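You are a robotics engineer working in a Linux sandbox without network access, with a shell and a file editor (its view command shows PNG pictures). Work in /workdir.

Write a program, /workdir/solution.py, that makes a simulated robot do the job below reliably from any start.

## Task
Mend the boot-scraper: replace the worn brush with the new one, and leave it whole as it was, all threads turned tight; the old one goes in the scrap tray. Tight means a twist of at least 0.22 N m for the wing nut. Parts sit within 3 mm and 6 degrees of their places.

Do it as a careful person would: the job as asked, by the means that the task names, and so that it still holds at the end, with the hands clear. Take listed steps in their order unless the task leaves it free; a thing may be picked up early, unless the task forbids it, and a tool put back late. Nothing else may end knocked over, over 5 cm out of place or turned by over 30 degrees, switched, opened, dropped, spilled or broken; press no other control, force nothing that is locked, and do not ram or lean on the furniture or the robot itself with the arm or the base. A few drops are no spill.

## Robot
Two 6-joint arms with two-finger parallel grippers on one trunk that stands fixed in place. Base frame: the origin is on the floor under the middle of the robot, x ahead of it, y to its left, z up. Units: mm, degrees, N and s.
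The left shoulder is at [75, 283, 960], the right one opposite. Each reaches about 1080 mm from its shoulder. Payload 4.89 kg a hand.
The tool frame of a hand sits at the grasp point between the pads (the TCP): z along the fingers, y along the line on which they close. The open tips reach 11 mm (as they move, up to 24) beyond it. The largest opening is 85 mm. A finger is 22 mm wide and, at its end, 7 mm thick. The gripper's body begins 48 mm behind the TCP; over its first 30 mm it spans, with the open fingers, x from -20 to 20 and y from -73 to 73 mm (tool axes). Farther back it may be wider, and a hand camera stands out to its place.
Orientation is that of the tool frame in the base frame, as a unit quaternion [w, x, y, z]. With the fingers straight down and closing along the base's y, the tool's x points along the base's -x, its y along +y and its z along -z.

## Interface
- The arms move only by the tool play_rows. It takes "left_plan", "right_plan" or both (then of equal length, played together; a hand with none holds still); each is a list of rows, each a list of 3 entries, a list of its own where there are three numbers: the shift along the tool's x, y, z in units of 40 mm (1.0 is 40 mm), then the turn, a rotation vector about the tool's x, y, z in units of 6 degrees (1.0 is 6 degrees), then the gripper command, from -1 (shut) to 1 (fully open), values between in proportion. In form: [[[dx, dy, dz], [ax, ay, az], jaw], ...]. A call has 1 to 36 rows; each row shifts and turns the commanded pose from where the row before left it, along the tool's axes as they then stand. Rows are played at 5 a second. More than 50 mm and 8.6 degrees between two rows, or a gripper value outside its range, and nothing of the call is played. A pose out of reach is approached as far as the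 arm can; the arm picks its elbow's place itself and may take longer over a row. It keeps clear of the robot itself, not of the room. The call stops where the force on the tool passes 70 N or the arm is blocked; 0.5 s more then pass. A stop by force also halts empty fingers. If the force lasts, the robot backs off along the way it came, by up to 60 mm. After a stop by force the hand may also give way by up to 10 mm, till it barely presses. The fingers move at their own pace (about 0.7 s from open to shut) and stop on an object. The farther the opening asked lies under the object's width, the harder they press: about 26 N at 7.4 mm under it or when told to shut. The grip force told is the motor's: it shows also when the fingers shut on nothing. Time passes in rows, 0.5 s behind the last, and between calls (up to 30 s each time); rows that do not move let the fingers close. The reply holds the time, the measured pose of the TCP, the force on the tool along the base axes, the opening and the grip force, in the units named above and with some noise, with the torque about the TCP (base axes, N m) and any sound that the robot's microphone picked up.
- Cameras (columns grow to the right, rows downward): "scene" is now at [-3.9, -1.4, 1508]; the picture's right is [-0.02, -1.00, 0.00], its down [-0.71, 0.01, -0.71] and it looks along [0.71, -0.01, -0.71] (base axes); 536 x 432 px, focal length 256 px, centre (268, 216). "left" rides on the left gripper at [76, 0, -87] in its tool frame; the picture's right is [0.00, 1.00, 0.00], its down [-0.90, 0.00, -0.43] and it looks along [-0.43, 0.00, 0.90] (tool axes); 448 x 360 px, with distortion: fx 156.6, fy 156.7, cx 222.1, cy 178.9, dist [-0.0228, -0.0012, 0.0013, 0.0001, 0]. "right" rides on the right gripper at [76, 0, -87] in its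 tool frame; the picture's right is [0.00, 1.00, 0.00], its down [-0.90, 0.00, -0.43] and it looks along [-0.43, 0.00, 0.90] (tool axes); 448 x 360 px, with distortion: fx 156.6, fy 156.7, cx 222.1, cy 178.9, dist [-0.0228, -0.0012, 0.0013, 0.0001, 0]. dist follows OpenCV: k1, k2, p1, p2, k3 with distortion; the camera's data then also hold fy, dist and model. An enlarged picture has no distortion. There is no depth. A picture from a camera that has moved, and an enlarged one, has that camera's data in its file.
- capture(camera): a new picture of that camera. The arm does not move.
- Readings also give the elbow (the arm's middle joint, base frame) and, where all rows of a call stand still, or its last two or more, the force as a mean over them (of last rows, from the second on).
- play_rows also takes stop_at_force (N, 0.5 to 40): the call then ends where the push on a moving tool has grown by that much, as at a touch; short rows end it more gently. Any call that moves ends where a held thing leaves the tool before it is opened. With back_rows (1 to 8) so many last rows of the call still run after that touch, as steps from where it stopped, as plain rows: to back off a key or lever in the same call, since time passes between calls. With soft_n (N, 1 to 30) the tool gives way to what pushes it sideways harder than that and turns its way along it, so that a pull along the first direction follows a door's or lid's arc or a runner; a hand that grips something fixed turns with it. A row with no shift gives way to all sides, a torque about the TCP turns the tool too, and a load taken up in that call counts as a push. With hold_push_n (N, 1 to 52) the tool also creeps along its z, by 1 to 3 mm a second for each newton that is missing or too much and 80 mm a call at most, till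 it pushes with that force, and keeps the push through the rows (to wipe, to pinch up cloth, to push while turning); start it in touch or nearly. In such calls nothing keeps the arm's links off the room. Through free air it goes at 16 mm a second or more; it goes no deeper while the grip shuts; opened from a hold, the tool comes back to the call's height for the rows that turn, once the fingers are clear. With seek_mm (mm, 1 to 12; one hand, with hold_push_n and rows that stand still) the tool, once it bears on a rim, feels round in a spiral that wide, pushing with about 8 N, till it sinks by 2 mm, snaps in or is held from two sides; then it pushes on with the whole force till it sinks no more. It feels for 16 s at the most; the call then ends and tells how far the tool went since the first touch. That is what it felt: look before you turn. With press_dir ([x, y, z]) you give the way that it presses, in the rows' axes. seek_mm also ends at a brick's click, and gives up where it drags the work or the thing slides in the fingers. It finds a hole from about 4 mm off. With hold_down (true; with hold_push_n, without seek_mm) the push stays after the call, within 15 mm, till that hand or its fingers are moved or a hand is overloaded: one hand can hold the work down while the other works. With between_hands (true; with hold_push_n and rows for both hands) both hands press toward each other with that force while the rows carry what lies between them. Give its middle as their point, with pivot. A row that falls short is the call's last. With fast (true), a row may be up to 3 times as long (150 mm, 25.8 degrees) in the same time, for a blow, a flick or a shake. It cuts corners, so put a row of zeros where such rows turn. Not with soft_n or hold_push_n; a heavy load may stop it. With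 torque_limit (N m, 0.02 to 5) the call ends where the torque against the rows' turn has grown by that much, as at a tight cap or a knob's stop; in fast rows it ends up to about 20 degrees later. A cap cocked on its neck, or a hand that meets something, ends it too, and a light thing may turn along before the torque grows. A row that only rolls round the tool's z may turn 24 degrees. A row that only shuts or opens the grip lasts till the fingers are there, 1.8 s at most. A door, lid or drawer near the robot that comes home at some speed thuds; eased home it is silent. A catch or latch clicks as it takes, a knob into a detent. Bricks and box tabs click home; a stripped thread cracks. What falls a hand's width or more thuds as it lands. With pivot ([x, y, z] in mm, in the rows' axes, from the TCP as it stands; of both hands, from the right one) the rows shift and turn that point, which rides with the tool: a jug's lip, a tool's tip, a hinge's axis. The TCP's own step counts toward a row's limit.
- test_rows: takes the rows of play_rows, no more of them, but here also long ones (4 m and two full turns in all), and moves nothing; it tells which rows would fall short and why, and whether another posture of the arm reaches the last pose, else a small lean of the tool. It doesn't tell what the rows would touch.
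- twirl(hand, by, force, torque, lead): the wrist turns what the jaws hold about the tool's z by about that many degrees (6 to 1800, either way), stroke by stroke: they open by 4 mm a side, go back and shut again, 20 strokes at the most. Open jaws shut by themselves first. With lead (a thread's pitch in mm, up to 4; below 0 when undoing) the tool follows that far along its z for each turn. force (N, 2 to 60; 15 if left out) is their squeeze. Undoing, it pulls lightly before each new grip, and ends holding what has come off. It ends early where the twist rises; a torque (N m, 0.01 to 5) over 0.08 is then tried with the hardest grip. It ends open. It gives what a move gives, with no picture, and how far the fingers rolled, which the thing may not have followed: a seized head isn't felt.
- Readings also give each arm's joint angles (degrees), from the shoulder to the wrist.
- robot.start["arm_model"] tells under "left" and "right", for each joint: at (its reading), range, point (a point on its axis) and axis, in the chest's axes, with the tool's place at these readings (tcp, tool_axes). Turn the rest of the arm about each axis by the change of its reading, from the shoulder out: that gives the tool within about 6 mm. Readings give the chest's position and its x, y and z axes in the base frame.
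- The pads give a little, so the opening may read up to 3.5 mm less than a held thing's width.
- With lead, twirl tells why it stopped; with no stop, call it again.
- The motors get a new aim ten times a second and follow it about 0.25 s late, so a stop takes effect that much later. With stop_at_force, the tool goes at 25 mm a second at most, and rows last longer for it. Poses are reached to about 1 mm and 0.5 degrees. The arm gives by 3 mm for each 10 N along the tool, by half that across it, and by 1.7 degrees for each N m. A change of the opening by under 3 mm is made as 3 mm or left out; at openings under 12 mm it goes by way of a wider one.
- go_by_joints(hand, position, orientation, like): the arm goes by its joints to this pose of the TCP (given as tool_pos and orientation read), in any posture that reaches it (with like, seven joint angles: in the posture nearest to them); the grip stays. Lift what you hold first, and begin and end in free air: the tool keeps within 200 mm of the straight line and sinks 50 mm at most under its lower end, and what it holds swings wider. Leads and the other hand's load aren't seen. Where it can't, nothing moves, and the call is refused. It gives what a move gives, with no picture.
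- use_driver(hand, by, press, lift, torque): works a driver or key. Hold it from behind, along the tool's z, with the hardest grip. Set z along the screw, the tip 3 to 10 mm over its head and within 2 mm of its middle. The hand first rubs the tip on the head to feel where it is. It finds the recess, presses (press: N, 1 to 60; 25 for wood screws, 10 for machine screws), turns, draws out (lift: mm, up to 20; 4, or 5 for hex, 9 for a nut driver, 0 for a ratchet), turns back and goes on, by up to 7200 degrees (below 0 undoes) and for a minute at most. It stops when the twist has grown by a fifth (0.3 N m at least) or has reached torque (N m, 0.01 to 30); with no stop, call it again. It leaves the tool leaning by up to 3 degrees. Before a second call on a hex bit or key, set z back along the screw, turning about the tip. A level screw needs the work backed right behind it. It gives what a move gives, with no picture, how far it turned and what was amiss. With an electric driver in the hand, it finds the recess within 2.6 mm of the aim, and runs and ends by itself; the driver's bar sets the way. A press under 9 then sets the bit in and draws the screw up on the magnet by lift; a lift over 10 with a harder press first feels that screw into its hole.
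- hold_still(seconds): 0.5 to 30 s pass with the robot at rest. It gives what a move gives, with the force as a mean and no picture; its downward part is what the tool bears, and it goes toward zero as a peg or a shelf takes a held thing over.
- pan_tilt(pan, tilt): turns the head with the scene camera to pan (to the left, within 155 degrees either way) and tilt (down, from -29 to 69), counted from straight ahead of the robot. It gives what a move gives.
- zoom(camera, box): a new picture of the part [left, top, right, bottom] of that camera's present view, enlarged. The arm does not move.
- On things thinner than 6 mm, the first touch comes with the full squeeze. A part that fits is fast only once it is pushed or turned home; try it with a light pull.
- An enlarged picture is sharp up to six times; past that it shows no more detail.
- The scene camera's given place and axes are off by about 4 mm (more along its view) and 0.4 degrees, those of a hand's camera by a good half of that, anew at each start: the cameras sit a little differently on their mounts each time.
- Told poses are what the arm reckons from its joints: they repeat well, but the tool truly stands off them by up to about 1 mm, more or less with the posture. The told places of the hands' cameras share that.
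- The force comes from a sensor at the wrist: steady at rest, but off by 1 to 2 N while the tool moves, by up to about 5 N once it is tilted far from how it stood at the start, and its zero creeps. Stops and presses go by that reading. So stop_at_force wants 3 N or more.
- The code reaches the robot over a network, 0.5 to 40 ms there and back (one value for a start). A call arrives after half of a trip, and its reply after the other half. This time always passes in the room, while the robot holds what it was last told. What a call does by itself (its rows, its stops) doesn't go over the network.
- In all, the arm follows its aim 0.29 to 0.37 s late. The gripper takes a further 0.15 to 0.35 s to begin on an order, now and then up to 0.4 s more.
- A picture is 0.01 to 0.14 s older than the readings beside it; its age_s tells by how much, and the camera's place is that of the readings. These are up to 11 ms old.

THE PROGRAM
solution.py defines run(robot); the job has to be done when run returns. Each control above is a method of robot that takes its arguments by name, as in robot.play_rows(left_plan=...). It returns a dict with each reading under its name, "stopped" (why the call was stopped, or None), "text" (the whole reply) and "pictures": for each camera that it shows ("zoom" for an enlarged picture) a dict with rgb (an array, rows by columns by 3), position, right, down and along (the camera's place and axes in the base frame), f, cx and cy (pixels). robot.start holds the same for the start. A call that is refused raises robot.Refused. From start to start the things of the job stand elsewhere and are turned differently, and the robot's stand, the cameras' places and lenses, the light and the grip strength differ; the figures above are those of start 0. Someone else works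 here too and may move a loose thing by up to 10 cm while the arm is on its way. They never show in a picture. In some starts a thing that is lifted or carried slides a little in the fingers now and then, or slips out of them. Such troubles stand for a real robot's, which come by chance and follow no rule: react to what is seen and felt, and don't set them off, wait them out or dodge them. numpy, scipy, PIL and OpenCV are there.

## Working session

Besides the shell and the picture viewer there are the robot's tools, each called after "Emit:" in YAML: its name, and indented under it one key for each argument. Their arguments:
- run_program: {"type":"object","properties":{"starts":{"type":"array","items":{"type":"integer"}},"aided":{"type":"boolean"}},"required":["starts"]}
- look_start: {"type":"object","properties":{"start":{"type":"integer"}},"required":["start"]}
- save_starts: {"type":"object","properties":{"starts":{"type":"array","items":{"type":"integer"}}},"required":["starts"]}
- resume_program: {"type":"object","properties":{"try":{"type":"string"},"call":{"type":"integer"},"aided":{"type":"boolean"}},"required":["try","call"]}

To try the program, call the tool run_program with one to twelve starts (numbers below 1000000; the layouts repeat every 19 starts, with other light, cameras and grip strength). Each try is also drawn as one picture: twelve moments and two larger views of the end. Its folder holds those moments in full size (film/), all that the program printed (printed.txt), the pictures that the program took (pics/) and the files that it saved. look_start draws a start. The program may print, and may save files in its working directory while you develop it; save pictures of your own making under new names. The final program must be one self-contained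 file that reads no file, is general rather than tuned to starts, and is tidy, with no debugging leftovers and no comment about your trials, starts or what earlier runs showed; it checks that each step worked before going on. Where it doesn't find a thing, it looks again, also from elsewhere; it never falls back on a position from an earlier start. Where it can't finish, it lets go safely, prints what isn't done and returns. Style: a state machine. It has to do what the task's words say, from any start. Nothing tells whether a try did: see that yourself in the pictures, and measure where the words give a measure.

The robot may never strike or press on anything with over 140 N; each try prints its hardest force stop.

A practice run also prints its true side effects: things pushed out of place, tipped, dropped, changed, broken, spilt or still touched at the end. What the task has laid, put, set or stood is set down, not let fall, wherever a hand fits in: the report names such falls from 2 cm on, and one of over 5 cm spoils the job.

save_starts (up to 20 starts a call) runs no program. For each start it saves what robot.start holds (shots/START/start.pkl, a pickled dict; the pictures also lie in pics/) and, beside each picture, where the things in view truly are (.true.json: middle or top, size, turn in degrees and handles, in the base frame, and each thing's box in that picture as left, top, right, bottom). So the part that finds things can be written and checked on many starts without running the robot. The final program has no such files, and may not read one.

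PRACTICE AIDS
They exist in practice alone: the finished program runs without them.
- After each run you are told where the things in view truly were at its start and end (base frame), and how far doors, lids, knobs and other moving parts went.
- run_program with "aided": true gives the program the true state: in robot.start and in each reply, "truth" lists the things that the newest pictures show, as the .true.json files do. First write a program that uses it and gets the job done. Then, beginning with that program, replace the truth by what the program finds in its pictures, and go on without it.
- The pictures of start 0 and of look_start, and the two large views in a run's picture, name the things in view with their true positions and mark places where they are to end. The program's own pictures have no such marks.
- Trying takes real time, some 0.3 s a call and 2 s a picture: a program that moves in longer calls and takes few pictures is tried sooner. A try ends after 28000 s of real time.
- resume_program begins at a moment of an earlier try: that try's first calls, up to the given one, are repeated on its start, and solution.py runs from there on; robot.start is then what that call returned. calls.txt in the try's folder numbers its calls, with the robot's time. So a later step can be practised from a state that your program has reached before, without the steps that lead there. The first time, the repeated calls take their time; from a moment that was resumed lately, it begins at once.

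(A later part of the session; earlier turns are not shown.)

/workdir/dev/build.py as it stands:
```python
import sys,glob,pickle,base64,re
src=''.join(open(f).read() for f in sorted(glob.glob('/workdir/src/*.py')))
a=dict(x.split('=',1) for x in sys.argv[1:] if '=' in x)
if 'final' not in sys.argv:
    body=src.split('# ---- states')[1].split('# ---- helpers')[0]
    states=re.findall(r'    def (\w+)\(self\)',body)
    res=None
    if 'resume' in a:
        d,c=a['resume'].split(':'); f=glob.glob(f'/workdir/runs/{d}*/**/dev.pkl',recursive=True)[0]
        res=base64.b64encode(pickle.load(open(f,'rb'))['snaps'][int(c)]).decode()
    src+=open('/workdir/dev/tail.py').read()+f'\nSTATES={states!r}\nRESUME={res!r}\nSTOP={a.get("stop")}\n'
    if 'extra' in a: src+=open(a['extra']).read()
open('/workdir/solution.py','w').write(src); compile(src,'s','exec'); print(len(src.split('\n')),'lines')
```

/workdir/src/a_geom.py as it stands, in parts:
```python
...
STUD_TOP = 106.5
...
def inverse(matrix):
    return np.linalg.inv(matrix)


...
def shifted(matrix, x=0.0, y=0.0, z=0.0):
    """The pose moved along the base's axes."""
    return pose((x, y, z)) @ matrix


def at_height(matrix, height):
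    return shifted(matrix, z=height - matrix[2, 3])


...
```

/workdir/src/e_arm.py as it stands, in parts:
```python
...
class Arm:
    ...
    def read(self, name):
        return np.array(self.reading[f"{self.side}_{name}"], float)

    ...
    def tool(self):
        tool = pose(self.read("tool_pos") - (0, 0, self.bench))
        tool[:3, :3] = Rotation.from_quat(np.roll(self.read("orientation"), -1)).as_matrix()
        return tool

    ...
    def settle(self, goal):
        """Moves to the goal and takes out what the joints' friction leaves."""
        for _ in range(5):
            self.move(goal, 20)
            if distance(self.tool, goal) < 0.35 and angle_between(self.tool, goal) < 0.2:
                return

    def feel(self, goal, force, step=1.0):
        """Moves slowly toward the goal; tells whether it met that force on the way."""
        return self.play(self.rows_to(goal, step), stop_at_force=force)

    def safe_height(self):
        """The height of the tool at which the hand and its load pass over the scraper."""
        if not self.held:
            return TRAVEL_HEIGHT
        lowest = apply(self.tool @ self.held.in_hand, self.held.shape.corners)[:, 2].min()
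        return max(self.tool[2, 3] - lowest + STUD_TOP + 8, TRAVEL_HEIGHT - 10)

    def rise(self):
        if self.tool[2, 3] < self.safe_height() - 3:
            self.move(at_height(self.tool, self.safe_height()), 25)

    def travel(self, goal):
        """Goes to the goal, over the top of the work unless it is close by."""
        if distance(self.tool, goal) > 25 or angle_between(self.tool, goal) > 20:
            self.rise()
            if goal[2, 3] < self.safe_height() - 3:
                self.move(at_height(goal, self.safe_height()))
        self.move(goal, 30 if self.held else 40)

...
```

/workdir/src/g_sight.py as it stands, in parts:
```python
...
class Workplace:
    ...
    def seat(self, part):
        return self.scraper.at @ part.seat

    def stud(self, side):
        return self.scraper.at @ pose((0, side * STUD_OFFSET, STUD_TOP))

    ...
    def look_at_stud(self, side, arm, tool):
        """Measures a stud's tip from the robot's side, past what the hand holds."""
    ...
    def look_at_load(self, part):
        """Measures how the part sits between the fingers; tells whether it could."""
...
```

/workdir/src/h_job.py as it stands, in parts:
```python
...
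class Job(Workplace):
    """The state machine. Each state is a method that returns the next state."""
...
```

View /workdir/runs/012_start0/film.png

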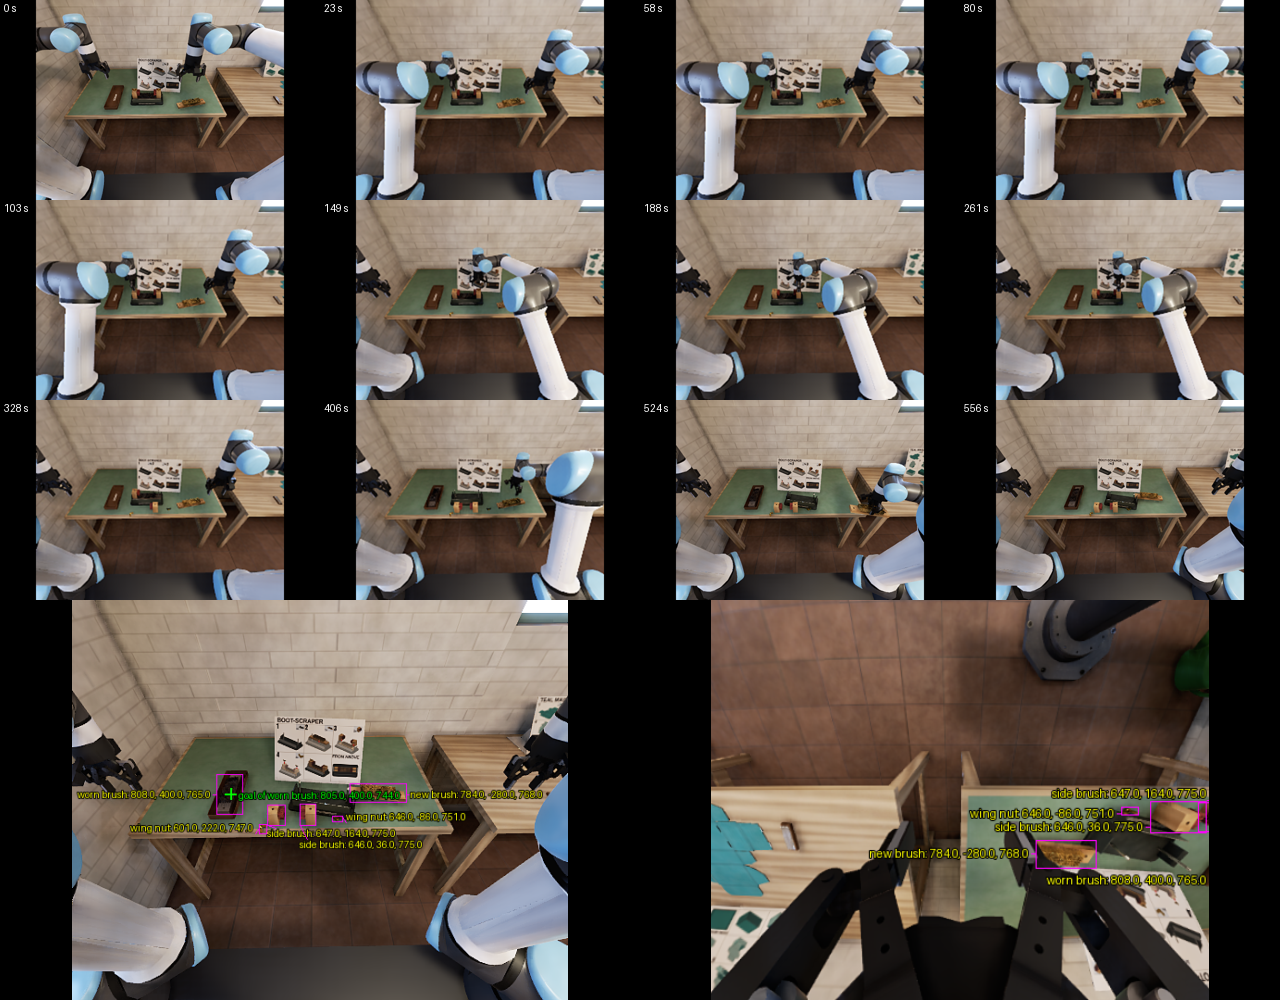

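```bash
cd /workdir && show(){ awk -v a=$1 -v b=$2 '/^  #/{n=substr($1,2)+0} n>=a&&n<=b' /tmp/p.txt | sed -E 's/the force on the tool changed by.*/FORCE/' | cut -c1-260; }; show 26 37; echo ...; show 74 85; echo ...; show 228 234; echo ...; show 254 314
```

```text
  #26 t35.2 l n2  p[784.8, 205.5, 867.7] y-89.8 l0.4 F[0.2, -0.8, 1.3] T[0.11, 0.05, 0.01] w52.0
  #27 t36.7 l n1  p[784.8, 205.6, 867.7] y-89.8 l0.4 F[0.2, -0.8, 1.1] T[0.13, -0.1, 0.02] w16.3
  #28 t38.9 l n8  p[784.9, 203.9, 868.4] y90.2 l0.3 F[1.1, -6.1, 0.6] T[0.09, 0.04, -0.02] w16.3
  #29 t40.3 l n10 {'stop_at_force': 5} p[784.9, 203.9, 868.4] y90.2 l0.3 F[0.6, -3.8, 0.9] T[0.08, 0.07, -0.01] w16.3 "stopped in row 5 (left hand): FORCE
  #30 t41.7 l n1  p[785.2, 206.0, 868.4] y90.2 l0.3 F[-0.1, -1.6, 0.1] T[0.21, -0.01, 0.0] w52.5
  #31 t44.4 l n10  p[784.1, 205.8, 868.5] y-90.4 l0.3 F[-0.1, -1.9, 0.4] T[0.27, -0.02, -0.01] w52.5
  #32 t45.8 l n1  p[784.7, 205.8, 868.4] y-90.3 l0.3 F[2.6, -1.9, 0.2] T[0.26, -0.03, 0.01] w16.3
  #33 t48.0 l n8  p[784.6, 203.8, 869.1] y90.0 l0.3 F[0.5, -6.9, 0.5] T[0.0, -0.08, -0.04] w16.3
  #34 t49.3 l n10 {'stop_at_force': 5} p[784.6, 203.9, 869.1] y90.2 l0.2 F[0.1, -4.4, 0.2] T[0.15, -0.04, -0.04] w16.3 "stopped in row 4 (left hand): FORCE
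  #35 t50.7 l n1  p[783.9, 205.9, 869.2] y89.7 l0.3 F[0.0, -1.2, 0.2] T[0.16, 0.0, 0.01] w52.5
  #36 t53.1 l n9  p[785.0, 205.1, 868.9] y-90.4 l0.3 F[0.4, -1.0, 0.2] T[0.12, 0.04, 0.01] w52.5
  #37 t54.5 l n1  p[784.9, 205.2, 868.9] y-90.4 l0.4 F[-0.3, -1.1, 0.3] T[0.15, 0.02, 0.01] w16.3
...
  #74 t121.5 l n10 {'stop_at_force': 5} p[784.8, 204.8, 874.3] y89.8 l0.4 F[-0.6, -1.3, 0.4] T[0.15, 0.02, 0.02] w16.3 "stopped in row 4 (left hand): FORCE
  #75 t123.3 l n1  p[784.8, 204.9, 874.3] y89.8 l0.4 F[-0.5, -1.4, 0.7] T[0.21, -0.06, 0.01] w52.5
  #76 t125.9 l n10  p[785.1, 205.4, 874.0] y-90.5 l0.2 F[-0.3, -0.5, 0.6] T[0.07, -0.02, 0.01] w52.5
  #77 t127.5 l n1  p[784.8, 205.4, 873.9] y-90.5 l0.3 F[-1.3, -0.7, 0.7] T[0.11, -0.01, 0.01] w16.3
  #78 t129.8 l n8  p[784.7, 204.9, 874.3] y89.8 l0.4 F[0.1, -4.3, 0.3] T[0.2, -0.04, 0.01] w16.3
  #79 t132.4 l n10 {'stop_at_force': 5} p[785.0, 206.0, 884.7] y89.6 l0.4 F[-0.3, -0.9, -0.6] T[0.13, -0.04, 0.01] w16.3
STATE choose call 79 t132.4 left wing nut>bench cpu 5
STATE lay_down call 79 t132.4 left wing nut>bench cpu 5
FIT pic80 nut q0.78 [785.46 205.8  117.69] yaw 90.4 tilt 0.6 | T wing nut [785.0, 207.0] z117.0 y91.0 t1
  #81 t134.5 l n6  p[719.3, 342.4, 885.9] y89.6 l0.5 F[0.1, -1.0, 0.3] T[0.14, 0.02, 0.01] w16.3
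  #83 t135.9 l n4  p[647.4, 284.8, 880.7] y89.7 l0.4 F[-0.4, -1.0, -0.2] T[0.14, -0.03, 0.01] w0.0 'heard: thud', 'stopped in row 4 (left hand): the held thing left the tool; the commanded pose is now the measured one']
lay_down: the left wing nut left the fingers
STATE recover call 83 t135.9 left wing nut>bench cpu 5
  #84 t137.5 l n1  p[647.3, 284.6, 880.8] y89.7 l0.4 F[-0.1, -0.8, 0.0] T[0.13, 0.01, 0.01] w57.9
  #85 t138.6 l n2 {'stop_at_force': 15} p[647.3, 284.7, 890.1] y89.7 l0.4 F[0.0, -1.4, -0.1] T[0.18, 0.01, -0.01] w57.9
STATE choose call 85 t138.6 left wing nut>bench cpu 5
...
  #229 t366.6 l n3  p[785.2, 100.4, 890.5] y89.8 l0.2 F[-0.4, -1.4, 0.8] T[0.18, -0.05, 0.0] w85.1
  #230 t368.0 l n1  p[785.2, 100.4, 890.3] y89.8 l0.2 F[-0.4, -1.7, 0.4] T[0.25, -0.05, 0.0] w66.4
  #231 t369.2 l n3  p[784.5, 99.2, 823.7] y89.8 l0.2 F[-0.5, -1.4, 1.4] T[0.19, -0.07, 0.01] w66.4
  #232 t371.9 l n10 {'stop_at_force': 10} p[785.1, 100.0, 776.5] y89.8 l0.3 F[-0.7, -1.5, 0.9] T[0.2, -0.09, -0.01] w66.4
  #233 t373.7 l n1  p[785.1, 100.0, 776.5] y89.8 l0.3 F[-0.8, -1.1, 1.1] T[0.04, 0.01, -0.05] w54.1
  #234 t378.5 l n21 {'stop_at_force': 12} p[785.0, 99.8, 879.7] y89.8 l0.3 F[-0.5, -1.8, -1.4] T[0.25, -0.06, -0.02] w54.1
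STATE choose call 234 t378.5 worn brush>tray cpu 9
STATE lay_down call 234 t378.5 worn brush>tray cpu 9
FIT pic235 worn q0.81 [785.08  98.82 114.8 ] yaw -90.0 tilt 0.1 | T worn brush [785.0, 100.0] z115.0 y-90.0 t0
...
  #254 t407.6 r n1  p[709.2, -287.7, 893.4] y-77.2 l0.3 F[-0.7, 1.0, -0.5] T[-0.11, -0.09, -0.01] w85.1
  #255 t408.8 r n1  p[709.2, -287.7, 893.4] y-77.2 l0.3 F[-0.4, 0.9, -0.1] T[-0.11, -0.06, 0.0] w66.4
  #256 t410.2 r n4  p[708.3, -286.9, 812.3] y-77.8 l0.2 F[-0.8, 0.0, -0.5] T[0.01, -0.12, 0.02] w66.4
  #257 t412.8 r n10 {'stop_at_force': 10} p[708.3, -287.8, 764.9] y-77.3 l0.4 F[-0.1, 0.1, -0.8] T[-0.02, -0.02, 0.0] w66.4
  #258 t414.7 r n1  p[708.1, -287.8, 764.9] y-77.3 l0.3 F[-0.8, 0.2, 0.1] T[0.08, 0.04, 0.09] w54.1
  #259 t416.3 r n5  p[708.4, -288.0, 880.1] y-77.3 l0.4 F[0.1, 1.3, -2.4] T[-0.19, 0.02, -0.01] w54.1
STATE choose call 259 t416.3 new brush>seat cpu 10
STATE put_on call 259 t416.3 new brush>seat cpu 10
  #260 t419.6 r n9  p[725.8, -36.4, 880.6] y-90.0 l0.4 F[-0.5, 0.7, -2.6] T[-0.11, -0.08, -0.01] w54.1
FIT pic261 stud q0.66 [785.87  -4.95 106.5 ] yaw -0.1 tilt 0.0 
  #262 t421.9 r n8  p[728.3, 173.2, 880.1] y-90.0 l0.4 F[0.3, 0.8, -2.8] T[-0.1, 0.03, 0.0] w54.1
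FIT pic263 stud q0.64 [785.42 205.28 106.5 ] yaw -0.1 tilt 0.0 
  #264 t424.2 r n4  p[784.7, 101.1, 880.9] y-90.0 l0.1 F[-0.2, 1.1, -1.4] T[-0.15, -0.02, 0.02] w54.1
FIT pic265 straw q0.85 [784.96 100.26 115.78] yaw 89.8 tilt 2.3 | T new brush [785.0, 101.0] z111.0 y90.0 t0
  #266 t425.0 r n1  p[785.6, 99.7, 876.0] y-90.0 l2.5 F[0.0, 0.8, -2.1] T[-0.11, 0.03, -0.01] w54.1
  #267 t425.9 r n1  p[785.6, 99.8, 875.6] y-89.5 l1.9 F[-1.0, 0.1, -2.2] T[-0.01, -0.01, -0.09] w54.1
  #268 t426.7 r n1  p[785.6, 99.8, 875.6] y-89.7 l1.9 F[-1.3, 0.1, -2.0] T[-0.02, -0.04, -0.11] w54.1
  #269 t427.5 r n1  p[785.7, 100.0, 876.0] y-89.7 l2.3 F[-1.2, -2.3, -1.8] T[-0.1, -0.16, -0.02] w54.1
STATE slide_down call 269 t427.5 new brush>seat cpu 10
  #270 t429.8 r n14 {'stop_at_force': 4} p[785.4, 100.1, 869.5] y-89.7 l2.3 F[-1.1, -0.2, -2.6] T[-0.08, -0.14, 0.0] w54.1 "stopped in row 9 (right hand): FORCE
slide_down: the new brush missed a stud
STATE recover call 270 t429.8 new brush>seat cpu 10
  #271 t431.1 r n3 {'stop_at_force': 15} p[785.3, 100.2, 879.2] y-89.8 l2.2 F[-0.8, -3.5, -3.6] T[0.03, -0.04, -0.07] w54.1
STATE choose call 271 t431.1 new brush>seat cpu 10
STATE put_on call 271 t431.1 new brush>seat cpu 10
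  #272 t432.7 r n5  p[727.7, -32.5, 881.0] y-89.6 l2.7 F[-0.1, 1.3, -1.6] T[-0.17, -0.01, -0.01] w54.1
FIT pic273 stud q0.74 [785.76  -5.21 106.5 ] yaw 0.1 tilt 0.0 
  #274 t435.6 r n7  p[726.2, 176.1, 879.1] y-89.7 l2.1 F[-0.9, 0.3, -2.3] T[-0.03, -0.12, -0.02] w54.1
FIT pic275 stud q0.68 [785.57 204.87 106.5 ] yaw 0.1 tilt 0.0 
  #276 t437.9 r n4  p[784.3, 101.1, 881.7] y-89.7 l2.1 F[0.6, 0.3, -3.0] T[-0.01, 0.08, 0.01] w54.1
FIT pic277 straw q0.82 [784.54 101.85 114.76] yaw 90.1 tilt 0.8 | T new brush [785.0, 101.0] z109.0 y90.0 t2
  #278 t438.8 r n1  p[785.3, 99.2, 877.7] y-89.7 l1.2 F[0.0, 0.9, -3.1] T[-0.12, 0.01, 0.01] w54.1
STATE slide_down call 278 t438.8 new brush>seat cpu 10
  #279 t442.2 r n14 {'stop_at_force': 4} p[785.2, 99.1, 866.0] y-89.6 l0.7 F[0.7, 1.5, 0.0] T[-0.34, 0.06, 0.04] w54.1
FIT pic280 straw q0.88 [785.5   99.37  99.2 ] yaw 90.2 tilt 0.8 | T new brush [785.0, 99.0] z96.0 y90.0 t0
  #281 t444.2 r n21 {'stop_at_force': 10} p[785.5, 100.0, 845.1] y-89.8 l1.5 F[-0.3, 1.1, -10.1] T[-0.12, -0.01, 0.02] w54.1 "stopped in row 7 (right hand): FORCE
slide_down: the new brush did not come down on its seat
STATE recover call 281 t444.2 new brush>seat cpu 10
  #282 t446.4 r n8 {'stop_at_force': 15} p[786.2, 100.4, 885.4] y-89.8 l1.4 F[0.0, 0.5, -2.8] T[-0.07, 0.0, -0.03] w54.1
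STATE choose call 282 t446.4 new brush>seat cpu 10
STATE put_on call 282 t446.4 new brush>seat cpu 10
  #283 t448.0 r n5  p[726.3, -34.9, 881.8] y-89.8 l1.4 F[0.1, 1.6, -2.8] T[-0.22, 0.03, -0.01] w54.1
FIT pic284 stud q0.72 [785.76  -5.1  106.5 ] yaw 0.1 tilt 0.0 
  #285 t451.2 r n8  p[727.0, 175.9, 882.0] y-89.4 l1.5 F[0.6, 0.2, -2.7] T[-0.03, 0.08, 0.0] w54.1
FIT pic286 stud q0.66 [785.8  204.93 106.5 ] yaw 0.1 tilt 0.0 
  #287 t453.5 r n4  p[784.9, 100.7, 883.0] y-89.8 l1.6 F[0.0, 0.6, -2.3] T[-0.08, 0.01, -0.01] w54.1
FIT pic288 straw q0.76 [785.05  99.85 113.79] yaw 90.0 tilt 3.1 | T new brush [785.0, 102.0] z106.0 y90.0 t4
  #289 t454.5 r n1  p[784.8, 98.9, 879.7] y-89.8 l4.8 F[-0.1, 1.0, -2.2] T[-0.11, -0.01, 0.0] w54.1
  #290 t455.3 r n1  p[786.1, 99.0, 880.2] y-89.8 l4.8 F[0.1, 0.3, -2.8] T[-0.03, 0.01, 0.0] w54.1
  #291 t456.1 r n1  p[785.0, 99.1, 879.3] y-89.8 l4.8 F[-0.4, 0.5, -2.6] T[-0.05, -0.04, -0.01] w54.1
  #292 t456.9 r n1  p[786.2, 99.0, 879.9] y-89.8 l4.8 F[-0.2, 0.4, -2.2] T[-0.06, -0.02, 0.0] w54.1
  #293 t457.8 r n1  p[785.0, 99.3, 879.1] y-90.2 l4.9 F[0.2, 0.4, -2.4] T[-0.04, 0.02, -0.01] w54.1
STATE slide_down call 293 t457.8 new brush>seat cpu 10
  #294 t461.0 r n13 {'stop_at_force': 4} p[785.3, 99.6, 867.8] y-90.1 l4.4 F[-0.5, 0.5, -1.6] T[-0.06, 0.0, 0.04] w54.1
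FIT pic295 straw q0.75 [785.73 100.93  97.35] yaw 89.7 tilt 0.4 | T new brush [785.0, 101.0] z97.0 y90.0 t1
  #296 t463.5 r n21 {'stop_at_force': 10} p[785.5, 98.5, 843.4] y-90.1 l4.4 F[-0.7, 0.0, 0.8] T[-0.07, -0.05, 0.0] w54.1 "stopped in row 10 (right hand): FORCE
slide_down: the new brush did not come down on its seat
STATE recover call 296 t463.5 new brush>seat cpu 10
  #297 t464.7 r n9 {'stop_at_force': 15} p[785.3, 98.6, 843.1] y-90.1 l4.6 F[1.6, 2.2, -7.5] T[-0.3, -0.05, -0.09] w54.1 "stopped in row 4 (right hand): FORCE
STATE choose call 297 t464.7 new brush>seat cpu 10
STATE put_on call 297 t464.7 new brush>seat cpu 10
  #298 t465.9 r n2  p[784.8, 99.8, 886.3] y-90.1 l4.6 F[-0.7, 0.1, -2.7] T[0.02, -0.1, -0.02] w54.1
  #299 t467.5 r n5  p[726.5, -30.2, 885.1] y-90.1 l4.4 F[-0.9, 0.8, -2.4] T[-0.09, -0.11, -0.02] w54.1
FIT pic300 stud q0.66 [785.78  -4.8  106.5 ] yaw -0.0 tilt 0.0 
  #301 t470.6 r n8  p[727.4, 179.8, 885.7] y-89.8 l4.4 F[-0.1, 1.0, -2.0] T[-0.14, -0.02, -0.01] w54.1
FIT pic302 stud q0.66 [785.72 204.97 106.5 ] yaw -0.0 tilt 0.0 
  #303 t472.1 r n4  p[785.8, 99.9, 887.6] y-89.8 l4.4 F[-1.2, 0.3, -2.1] T[-0.05, -0.15, -0.02] w54.1
FIT pic304 straw q0.90 [785.89 101.67 120.62] yaw 90.1 tilt 3.9 | T new brush [786.0, 100.0] z108.0 y90.0 t5
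  #305 t473.1 r n1  p[785.7, 100.1, 877.9] y-89.7 l0.6 F[0.2, 1.3, -2.4] T[-0.16, 0.01, 0.01] w54.1
  #306 t473.9 r n1  p[785.4, 100.3, 877.1] y-89.7 l0.3 F[0.5, 0.3, -1.7] T[-0.04, 0.06, 0.0] w54.1
  #307 t475.6 r n1  p[785.7, 100.0, 878.0] y-90.2 l0.8 F[0.5, 0.9, -1.9] T[-0.11, 0.07, -0.01] w54.1
  #308 t476.4 r n1  p[785.6, 100.4, 876.5] y-89.7 l0.3 F[0.6, 0.6, -1.6] T[-0.09, 0.09, 0.0] w54.1
  #309 t477.3 r n1  p[785.5, 100.5, 878.1] y-90.2 l0.3 F[0.0, 0.4, -1.7] T[-0.03, 0.01, -0.01] w54.1
STATE slide_down call 309 t477.3 new brush>seat cpu 11
  #310 t480.7 r n14 {'stop_at_force': 4} p[785.5, 100.6, 863.7] y-90.2 l0.3 F[-0.1, 0.9, -2.4] T[-0.1, -0.03, 0.01] w54.1
FIT pic311 straw q0.86 [785.73 100.77  95.03] yaw 89.6 tilt 0.8 | T new brush [786.0, 100.0] z93.0 y90.0 t1
  #312 t482.4 r n20 {'stop_at_force': 10} p[785.8, 99.7, 853.7] y-90.0 l0.5 F[0.8, 1.0, 0.0] T[-0.02, 0.12, 0.03] w54.1 "stopped in row 6 (right hand): FORCE
slide_down: the new brush did not come down on its seat
STATE recover call 312 t482.4 new brush>seat cpu 11
  #313 t484.4 r n7 {'stop_at_force': 15} p[786.2, 100.0, 885.1] y-90.2 l0.6 F[-0.5, 0.1, -3.4] T[-0.12, -0.03, -0.05] w54.1
STATE choose call 313 t484.4 new brush>seat cpu 11
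STATE put_on call 313 t484.4 new brush>seat cpu 11
  #314 t486.0 r n5  p[727.1, -33.0, 886.2] y-89.0 l0.6 F[3.9, 11.7, -1.7] T[0.1, -0.1, 0.4] w54.1
FIT pic315 stud q0.03 [776.67 -13.1  106.5 ] yaw 0.0 tilt 0.0 
```

```bash
cd /workdir && sed -n '1,3p;181,185p' runs/012_start0/calls.txt | cut -c1-150; ls runs/012_start0; cat > dev/x1.py <<'E'
def _probe(self):
    part, arm = self.part, self.arm
    self.look_at_load(part)
    part.where='hand'
    for dx,dy in ((0,0),(0.8,0),(1.4,0),(2,0),(2.6,0),(-0.8,0),(-1.4,0),(-2,0),(0,1),(0,1.8),(0,-1),(0,-1.8),(1.1,1.1),(3.4,0)):
        over=lambda: at_height(self.seat(part),STUD_TOP)@inverse(part.in_hand)
        self.look_at_stud(part.stud,arm,at_height(over(),arm.safe_height()))
        arm.travel(shifted(over(),dx,dy,8)); self.look_at_load(part)
        arm.settle(shifted(over(),dx,dy,2))
        f0=arm.read('ft_force'); t0=arm.tool
        for dz in (7,7,7):
            hit=arm.feel(shifted(arm.tool,z=-dz),3)
            foot=arm.tool@part.in_hand
            print('PROBE',dx,dy,'hit',hit,'foot',foot[:3,3]-self.stud(part.stud)[:3,3],'dF',arm.read('ft_force')-f0)
            if hit: break
        arm.rise()
Job.lay_down=_probe
E
python3 dev/build.py resume=012:183 extra=dev/x1.py
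```

```text
1 2.2 s play_rows
2 3.6 s play_rows
3 3.6 s capture
181 304.7 s play_rows
182 306.8 s play_rows
183 310.8 s play_rows
184 310.8 s zoom
185 312.3 s play_rows
calls.txt
dev.pkl
film
film.png
pics
printed.txt
solution.py
1455 lines
```

Emit:
resume_program:
  try: "012_start0"
  call: 183
  aided: true

```text
start 0: the program ran to its end; ended at 465 s after 161 calls; force stops 0; side effects: boots side1 is still touched; picture: runs/013_start0/film.png
truly, at the start (base frame, mm): new brush middle [709.0, -288.0, 761.0], turned 103.0 degrees; side brush middle [785.0, 193.0, 805.0], turned -90.0 degrees; side brush middle [785.0, 7.0, 805.0], turned 90.0 degrees; wing nut middle [785.0, 205.0, 851.0], turned -90.0 degrees; wing nut middle [785.0, -5.0, 851.0], turned -90.0 degrees; worn brush middle [785.0, 100.0, 773.0], turned -90.0 degrees; boots scrap top [805.0, 400.0, 744.0], turned 0.0 degrees; scrap tray middle [805.0, 400.0, 755.0], turned 0.0 degrees
truly, at the end (base frame, mm): new brush middle [709.0, -288.0, 761.0], turned 103.0 degrees; side brush middle [785.0, 194.0, 805.0], turned -90.0 degrees; side brush middle [789.0, 6.0, 890.0], turned 90.0 degrees; wing nut middle [601.0, 222.0, 747.0], turned 156.0 degrees; wing nut middle [647.0, -87.0, 751.0], turned 89.0 degrees; worn brush middle [785.0, 100.0, 773.0], turned -90.0 degrees; boots scrap top [805.0, 400.0, 744.0], turned 0.0 degrees; boot-scraper base middle [772.0, 100.0, 793.0], turned -90.0 degrees; leaflet middle [981.0, -13.0, 873.0], turned -96.0 degrees; scrap tray middle [805.0, 400.0, 755.0], turned 0.0 degrees
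.01] w54.1 
FIT pic324 stud q0.57 [785.53  -4.58 106.5 ] yaw 0.1 tilt 0.0 
  #325 t449.0 r n3  p[786.4, -7.7, 917.8] y90.1 l7.7 F[-0.7, 0.0, -1.4] T[-0.01, -0.09, -0.03] w54.1 
FIT pic326 block q0.80 [786.43  -4.38 114.72] yaw 90.1 tilt 0.1 | T side brush [786.0, 7.0] z114.0 y90.0 t1
  #327 t450.0 r n1  p[786.5, -6.3, 911.8] y89.9 l7.6 F[0.2, 0.0, -1.3] T[-0.01, 0.03, -0.01] w54.1 
  #328 t450.9 r n1  p[786.5, -6.4, 911.9] y90.1 l7.6 F[0.2, 0.3, -1.3] T[-0.04, 0.02, 0.0] w54.1 
  #329 t451.7 r n1  p[786.7, -7.2, 911.6] y90.5 l8.1 F[-1.3, 0.7, -1.0] T[-0.11, -0.17, -0.04] w54.1 
  #330 t452.5 r n1  p[785.7, -7.0, 911.0] y90.0 l7.5 F[-0.6, 0.9, -2.0] T[-0.1, -0.08, -0.01] w54.1 
  #331 t453.3 r n1  p[786.6, -6.0, 911.4] y90.0 l7.5 F[-0.6, 0.6, -1.7] T[-0.06, -0.09, -0.03] w54.1 
  #332 t454.8 r n7 {'stop_at_force': 3} p[787.0, -6.0, 910.0] y90.0 l7.5 F[-0.2, 0.6, -0.2] T[-0.08, 0.0, -0.01] w54.1 ["stopped in row 5 (right hand): the force on the tool changed by as much as was asked; the commanded pose now lies on the row's lin"]
PROBE 1.1 1.1 hit True foot [1.58 1.62 0.41] dF [0.4 0.  1.5]
  #333 t455.6 r n1  p[786.7, -6.1, 917.6] y90.0 l7.5 F[-0.8, 1.3, -2.3] T[-0.15, -0.11, -0.04] w54.1 
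  #334 t456.9 r n3  p[724.4, 36.9, 917.4] y90.5 l8.0 F[0.5, 0.3, -1.7] T[0.01, 0.07, 0.01] w54.1 
FIT pic335 stud q0.57 [785.38  -4.47 106.5 ] yaw 0.1 tilt 0.0 
  #336 t458.1 r n3  p[788.3, -7.9, 917.8] y90.0 l7.9 F[-0.8, 1.0, -1.5] T[-0.14, -0.11, -0.04] w54.1 
FIT pic337 block q0.83 [788.55  -4.39 114.76] yaw 90.0 tilt 0.2 | T side brush [788.0, 7.0] z115.0 y90.0 t1
  #338 t459.0 r n1  p[788.3, -7.8, 911.9] y90.0 l7.3 F[-0.6, 0.9, -2.2] T[-0.1, -0.09, -0.01] w54.1 
  #339 t459.8 r n1  p[789.5, -8.1, 911.7] y90.6 l7.8 F[-0.7, 0.2, -1.4] T[-0.02, -0.1, -0.01] w54.1 
  #340 t460.6 r n1  p[787.5, -7.0, 910.8] y90.1 l7.8 F[-1.0, 0.8, -1.4] T[-0.1, -0.12, -0.02] w54.1 
  #341 t461.4 r n1  p[788.4, -7.9, 911.9] y90.1 l7.9 F[0.2, 1.0, -0.3] T[-0.14, 0.02, 0.01] w54.1 
  #342 t462.2 r n1  p[788.6, -8.2, 911.6] y90.1 l7.1 F[-0.8, 0.5, -1.1] T[-0.06, -0.11, 0.0] w54.1 
  #343 t463.7 r n7 {'stop_at_force': 3} p[788.7, -8.2, 910.2] y90.1 l7.3 F[-0.3, 0.4, 1.0] T[-0.04, -0.04, 0.0] w54.1 ["stopped in row 5 (right hand): the force on the tool changed by as much as was asked; the commanded pose now lies on the row's lin"]
PROBE 3.4 0 hit True foot [ 3.66 -0.85  0.63] dF [ 0.5 -0.1  2.1]
  #344 t464.6 r n1  p[788.8, -8.2, 917.9] y90.1 l7.3 F[-0.4, 0.8, -1.9] T[-0.09, -0.05, -0.03] w54.1
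```

```bash
cd /workdir && grep PROBE runs/013_start0/printed.txt | cut -c1-260; ls; ls runs; wc -l src/*.py dev/*.py
```

```text
PROBE 0 0 hit False foot [ 0.14 -0.14 -5.39] dF [-0.2 -0.2 -0.8]
PROBE 0 0 hit False foot [  0.54  -0.14 -11.89] dF [ 0.4  0.4 -0.6]
PROBE 0 0 hit False foot [  0.34  -0.14 -19.09] dF [-0.1  0.5  0.1]
PROBE 0.8 0 hit False foot [ 0.79  0.28 -4.92] dF [0.7 1.  0.7]
PROBE 0.8 0 hit False foot [  1.09   0.48 -11.92] dF [0.7 0.3 0.8]
PROBE 0.8 0 hit False foot [  1.09   0.08 -19.22] dF [ 1.  -0.2  1.1]
PROBE 1.4 0 hit False foot [ 0.84  0.22 -4.81] dF [0.5 0.7 0.5]
PROBE 1.4 0 hit True foot [  0.94   0.42 -10.41] dF [0.6 1.  3.1]
PROBE 2 0 hit True foot [1.96 0.46 0.61] dF [0.4 0.  1.8]
PROBE 2.6 0 hit True foot [2.   0.61 0.02] dF [ 1.   0.1 -1.2]
PROBE -0.8 0 hit False foot [-1.18 -0.41 -5.29] dF [-0.7 -0.5  1. ]
PROBE -0.8 0 hit False foot [ -0.78  -0.21 -11.89] dF [-0.4 -1.4 -0.2]
PROBE -0.8 0 hit False foot [ -0.78   0.09 -19.19] dF [-0.5 -1.7  0.6]
PROBE -1.4 0 hit False foot [-1.25 -0.26 -4.68] dF [0.1 0.1 0.2]
PROBE -1.4 0 hit False foot [ -1.35  -0.26 -10.68] dF [ 0.3 -0.2  0.7]
PROBE -1.4 0 hit True foot [ -1.35  -0.26 -10.68] dF [-0.3 -0.4  1.1]
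PROBE -2 0 hit True foot [-2.21  0.21  0.18] dF [0.8 0.  2. ]
PROBE 0 1 hit False foot [-0.74  0.37 -5.14] dF [-0.1  0.6 -0.4]
PROBE 0 1 hit False foot [ -0.54   0.27 -12.14] dF [-0.1 -1.1 -1.1]
PROBE 0 1 hit False foot [ -0.64   0.87 -18.54] dF [ 0.3 -0.3 -1.3]
PROBE 0 1.8 hit True foot [-0.12  1.66  0.46] dF [0.  0.2 2. ]
PROBE 0 -1 hit False foot [-0.58 -0.03 -5.1 ] dF [ 0.   0.  -0.2]
PROBE 0 -1 hit False foot [ -0.18  -0.03 -12.1 ] dF [ 0.1  0.1 -0.1]
PROBE 0 -1 hit False foot [ -0.38   0.37 -19.2 ] dF [-0.4  0.3 -0.5]
PROBE 0 -1.8 hit False foot [-0.03 -1.3  -5.96] dF [0.6 0.9 0.6]
PROBE 0 -1.8 hit False foot [  0.46  -1.2  -12.57] dF [ 0.3 -0.4  0.8]
PROBE 0 -1.8 hit False foot [  0.46  -1.2  -19.77] dF [-0.3  0.2  0.3]
PROBE 1.1 1.1 hit True foot [1.58 1.62 0.41] dF [0.4 0.  1.5]
PROBE 3.4 0 hit True foot [ 3.66 -0.85  0.63] dF [ 0.5 -0.1  2.1]
dev
pics
runs
shots
solution.py
src
start0
002_start0
003_start0
004_start0
005_start0
006_start0
007_start0
008_start0
009_start0
010_start0
011_start0
012_start0
013_start0
   97 src/a_geom.py
  177 src/b_models.py
  175 src/c_view.py
   76 src/d_colour.py
  179 src/e_arm.py
   44 src/f_things.py
  203 src/g_sight.py
  391 src/h_job.py
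   13 dev/build.py
   17 dev/common.py
   93 dev/exp1.py
   66 dev/lib0.py
   11 dev/mont.py
   32 dev/t1.py
   15 dev/t2.py
   20 dev/t3.py
   34 dev/t4.py
    9 dev/t5.py
   91 dev/tail.py
   32 dev/vis.py
   17 dev/x1.py
 1792 total
```

```bash
cd /workdir && cat src/a_geom.py src/b_models.py
```

```text
"""Mends a boot-scraper: the worn brush is exchanged for the new one.

Units are mm, degrees, N and N m. Poses are 4 x 4 matrices along the axes of the robot's base,
with heights counted from the top of the bench.
"""
import itertools
from dataclasses import dataclass

import cv2
import numpy as np
from scipy import ndimage
from scipy.spatial import ConvexHull
from scipy.spatial.transform import Rotation

BENCH_HEIGHT = 740.0        # nominal; each hand measures it by touch
PLATE_TOP = 12.0
BOARD_THICKNESS = 18.0
BLOCK_HEIGHT = 70.0
BLOCK_TOP = PLATE_TOP + BOARD_THICKNESS + BLOCK_HEIGHT
STUD_TOP = 106.5
STUD_OFFSET = 105.0
THREAD_PITCH = 1.25
TRAY_FLOOR = 4.0


class Trouble(Exception):
    """A step did not go as it was meant to."""


# ---------------------------------------------------------------- poses

DOWN = np.diag([-1.0, 1.0, -1.0, 1.0])


def pose(position=(0, 0, 0), turn=(0, 0, 0)):
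    """A pose from a position and a rotation vector."""
    matrix = np.eye(4)
    matrix[:3, :3] = cv2.Rodrigues(np.radians(np.asarray(turn, float)))[0]
    matrix[:3, 3] = position
    return matrix


def upright(position, yaw):
    return pose(position, (0, 0, yaw))


def hand_pose(height, yaw=0.0, lean=0.0):
    """The tool over a thing's origin, fingers down. A positive lean lifts the hand's camera."""
    return upright((0, 0, height), yaw) @ pose(turn=(0, lean, 0)) @ DOWN


def nudge(delta):
    return pose(delta[:3], delta[3:6])


def inverse(matrix):
    return np.linalg.inv(matrix)


def apply(matrix, points):
    return np.asarray(points, float) @ matrix[:3, :3].T + matrix[:3, 3]


def shifted(matrix, x=0.0, y=0.0, z=0.0):
    """The pose moved along the base's axes."""
    return pose((x, y, z)) @ matrix


def at_height(matrix, height):
    return shifted(matrix, z=height - matrix[2, 3])


def turn_of(matrix):
    return np.degrees(Rotation.from_matrix(matrix[:3, :3]).as_rotvec())


def yaw_of(matrix):
    return np.degrees(np.arctan2(matrix[1, 0] - matrix[0, 1], matrix[0, 0] + matrix[1, 1]))


def tilt_of(matrix):
    return np.degrees(np.arccos(np.clip(matrix[2, 2], -1, 1)))


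def wrap(angle, period=360.0):
    return (angle + period / 2) % period - period / 2


def distance(a, b):
    """The level distance between two poses."""
    return float(np.hypot(*(a[:2, 3] - b[:2, 3])))


def angle_between(a, b):
    return float(np.linalg.norm(turn_of(inverse(a) @ b)))


# ---------------------------------------------------------------- shapes of the things

class Shape:
    """Convex solids, with samples on their edges and on their coloured faces.

    An edge sample is a point, a tangent and, where it shows only as an outline, the surface's normal.
    """

    def __init__(self, spacing):
        self.spacing = spacing
        self.solids = []
        self.corners = np.zeros((0, 3))
        self.edges = np.zeros((0, 9))
        self.patches = []

    def solid(self, corners):
        self.solids.append(np.unique(ConvexHull(corners).equations.round(6), axis=0))
        self.corners = np.vstack([self.corners, corners])

    def line(self, a, b, normal=(0, 0, 0)):
        a, b = np.asarray(a, float), np.asarray(b, float)
        length = np.linalg.norm(b - a)
        count = max(1, int(length / self.spacing))
        points = a + np.outer((np.arange(count) + 0.5) / count, b - a)
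        rest = np.tile(np.concatenate([(b - a) / length, normal]), (count, 1))
        self.edges = np.vstack([self.edges, np.hstack([points, rest])])

    def circle(self, centre, radius):
        points = centre + radius * SPOKES
        self.edges = np.vstack([self.edges, np.hstack([points, np.cross([0, 0, 1], SPOKES), 0 * SPOKES])])
        return points

    def barrel(self, radius, z0, z1):
        for spoke in SPOKES:
            self.line(radius * spoke + (0, 0, z0), radius * spoke + (0, 0, z1), spoke)

    def prism(self, outline, y0, y1, edged=True):
        """An outline in x and z, drawn out along y."""
        near, far = ([(x, y, z) for x, z in outline] for y in (y0, y1))
        self.solid(np.array(near + far, float))
        for i in range(len(outline) if edged else 0):
            self.line(near[i - 1], near[i])
            self.line(far[i - 1], far[i])
            self.line(near[i], far[i])

    def box(self, x, y, z, edged=True):
        self.prism([(x[0], z[0]), (x[1], z[0]), (x[1], z[1]), (x[0], z[1])], *y, edged)

    def rim(self, x, y, z, rounding):
        """The straight parts of a level rectangle with rounded corners."""
        for side in (0, 1):
            self.line((x[side], y[0] + rounding, z), (x[side], y[1] - rounding, z))
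            self.line((x[0] + rounding, y[side], z), (x[1] - rounding, y[side], z))

    def patch(self, colour, x, y, z, hollow=None):
        """A level rectangle of one colour, or a band of width `hollow` along its border."""
        grid = np.array(list(itertools.product(
            *(np.linspace(lo, hi, int((hi - lo) / self.spacing) + 2) for lo, hi in (x, y)), [z])))
        if hollow:
            inside = np.minimum(grid[:, :2] - (x[0], y[0]), (x[1], y[1]) - grid[:, :2]).min(1)
            grid = grid[inside <= hollow]
        self.patches.append((colour, grid))


SPOKES = np.array([(np.cos(angle), np.sin(angle), 0.0) for angle in np.radians(np.arange(0, 360, 15))])


def nut_shape():
    """The wings lie along x."""
    shape = Shape(1.2)
    shape.solid(np.vstack([shape.circle((0, 0, 0), 8.0), shape.circle((0, 0, 9.4), 8.0),
                           shape.circle((0, 0, 10.2), 7.3)]))
    shape.circle((0, 0, 10.2), 4.3)
    shape.barrel(8.0, 0, 9.4)
    wing = [(6, 0), (19.6, 10.5), (20, 19.4), (17.2, 22), (12, 22), (6.1, 10.2)]
    for sign in (1, -1):
        shape.prism([(sign * x, z) for x, z in wing], -2.05, 2.05)
        shape.patch("brass", sorted((sign * 10, sign * 18)), (-1, 1), 16)
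        shape.patch("bench", sorted((sign * 14, sign * 26)), (-14, 14), 0, hollow=2)
    shape.patch("brass", (-5, 5), (-6, 6), 8, hollow=2)
    shape.patch("bench", (-32, 32), (-24, 24), 0, hollow=4)
    return shape


def block_shape():
    """A side brush; its bristles point along x."""
    shape = Shape(3.0)
    shape.box((-20, 20), (-27, 27), (0, BLOCK_HEIGHT))
    shape.box((20, 43), (-24, 24), (27, 66), edged=False)
    shape.circle((0, 0, BLOCK_HEIGHT), 5.0)
    shape.patch("wood", (-17, 17), (-24, 24), BLOCK_HEIGHT, hollow=10)
    shape.patch("red", (24, 39), (-21, 21), 62)
    shape.patch("bench", (-36, 58), (-43, 43), 0, hollow=10)
    return shape


def brush_shape(board, bristles):
    """It lies along x."""
    shape = Shape(4.0)
    shape.box((-125, 125), (-27, 27), (0, BOARD_THICKNESS))
    shape.box((-78, 78), (-27, 27), (BOARD_THICKNESS, 42), edged=False)
    for sign in (1, -1):
        shape.circle((sign * STUD_OFFSET, 0, BOARD_THICKNESS), 5.0)
        shape.patch(board, sorted((sign * 84, sign * 122)), (-24, 24), BOARD_THICKNESS)
    shape.patch(bristles, (-72, 72), (-22, 22), 36)
    shape.patch("bench", (-143, 143), (-45, 45), 0, hollow=13)
    return shape


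def scraper_shape():
    """The studs stand on y, and the blade runs along them at negative x."""
    shape = Shape(5.0)
    shape.box((-86, 59), (-145, 145), (0, PLATE_TOP), edged=False)
    shape.box((-57, -54), (-125, 125), (PLATE_TOP, 60), edged=False)
    shape.box((-27, 27), (-130, 130), (PLATE_TOP, 56), edged=False)
    for sign in (1, -1):
        shape.box((-27, 27), sorted((sign * 62, sign * 125)), (56, BLOCK_TOP), edged=False)
    shape.rim((-86, 59), (-145, 145), PLATE_TOP / 2, 25)
    shape.patch("dark", (-83, 56), (-142, 142), PLATE_TOP, hollow=14)
    shape.patch("bench", (-104, 77), (-163, 163), 0, hollow=14)
    return shape


def tray_shape():
    """It lies along x."""
    shape = Shape(5.0)
    shape.box((-150, 150), (-55, 55), (0, 30), edged=False)
    shape.rim((-150, 150), (-55, 55), 30, 15)
    shape.patch("brown", (-146, 146), (-51, 51), 30, hollow=18)
    shape.patch("bench", (-168, 168), (-73, 73), 0, hollow=14)
    return shape


def stud_shape():
    """The threaded tip; the origin is on its top."""
    shape = Shape(1.0)
    shape.solid(np.vstack([shape.circle((0, 0, 0), 3.0), shape.circle((0, 0, -1), 4.0), 4.0 * SPOKES - (0, 0, 7)]))
    shape.barrel(4.0, -6, -1)
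    return shape


def gripper_solids(opening):
    """What hides things from the hand's camera, in the tool's axes."""
    shape, half = Shape(1.0), opening / 2
    tip = fingertip_reach(opening)
    for sign in (1, -1):
        shape.box((-12, 12), sorted((sign * (half + 0.3), sign * (half + 9))), (tip - 39, tip + 1), edged=False)
        link = [(half + 2, tip - 26), (half + 20, tip - 26), (half + 33, tip - 50), (60, -85), (5, -85)]
        shape.solid(np.array([(x, sign * y, z) for y, z in link for x in (-21, 21)], float))
    shape.box((-36, 36), (-45, 45), (-140, -66), edged=False)
    return shape.solids


def fingertip_reach(opening):
    """How far the fingertips stand beyond the tool's origin."""
    return float(np.interp(opening, (0, 16, 32, 54, 70, 85), (24, 24, 23.2, 19.7, 16, 11)))


def hidden(points, eye, solids):
    """Which points have one of the solids between them and the eye."""
    covered = np.zeros(len(points), bool)
    for planes in solids:
        start = points @ planes[:, :3].T + planes[:, 3] + 0.12
        rate = (eye - points) @ planes[:, :3].T
        rate[np.abs(rate) < 1e-9] = 1e-9
        crossing = -start / rate
        enter = np.where(rate < 0, crossing, 0).max(1).clip(0)
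        leave = np.where(rate > 0, crossing, 1).min(1).clip(None, 1)
        covered |= enter < leave
    return covered


def placed(solids, at):
    """The solids' planes, carried to a pose."""
    return [planes @ inverse(at) for planes in solids]
```

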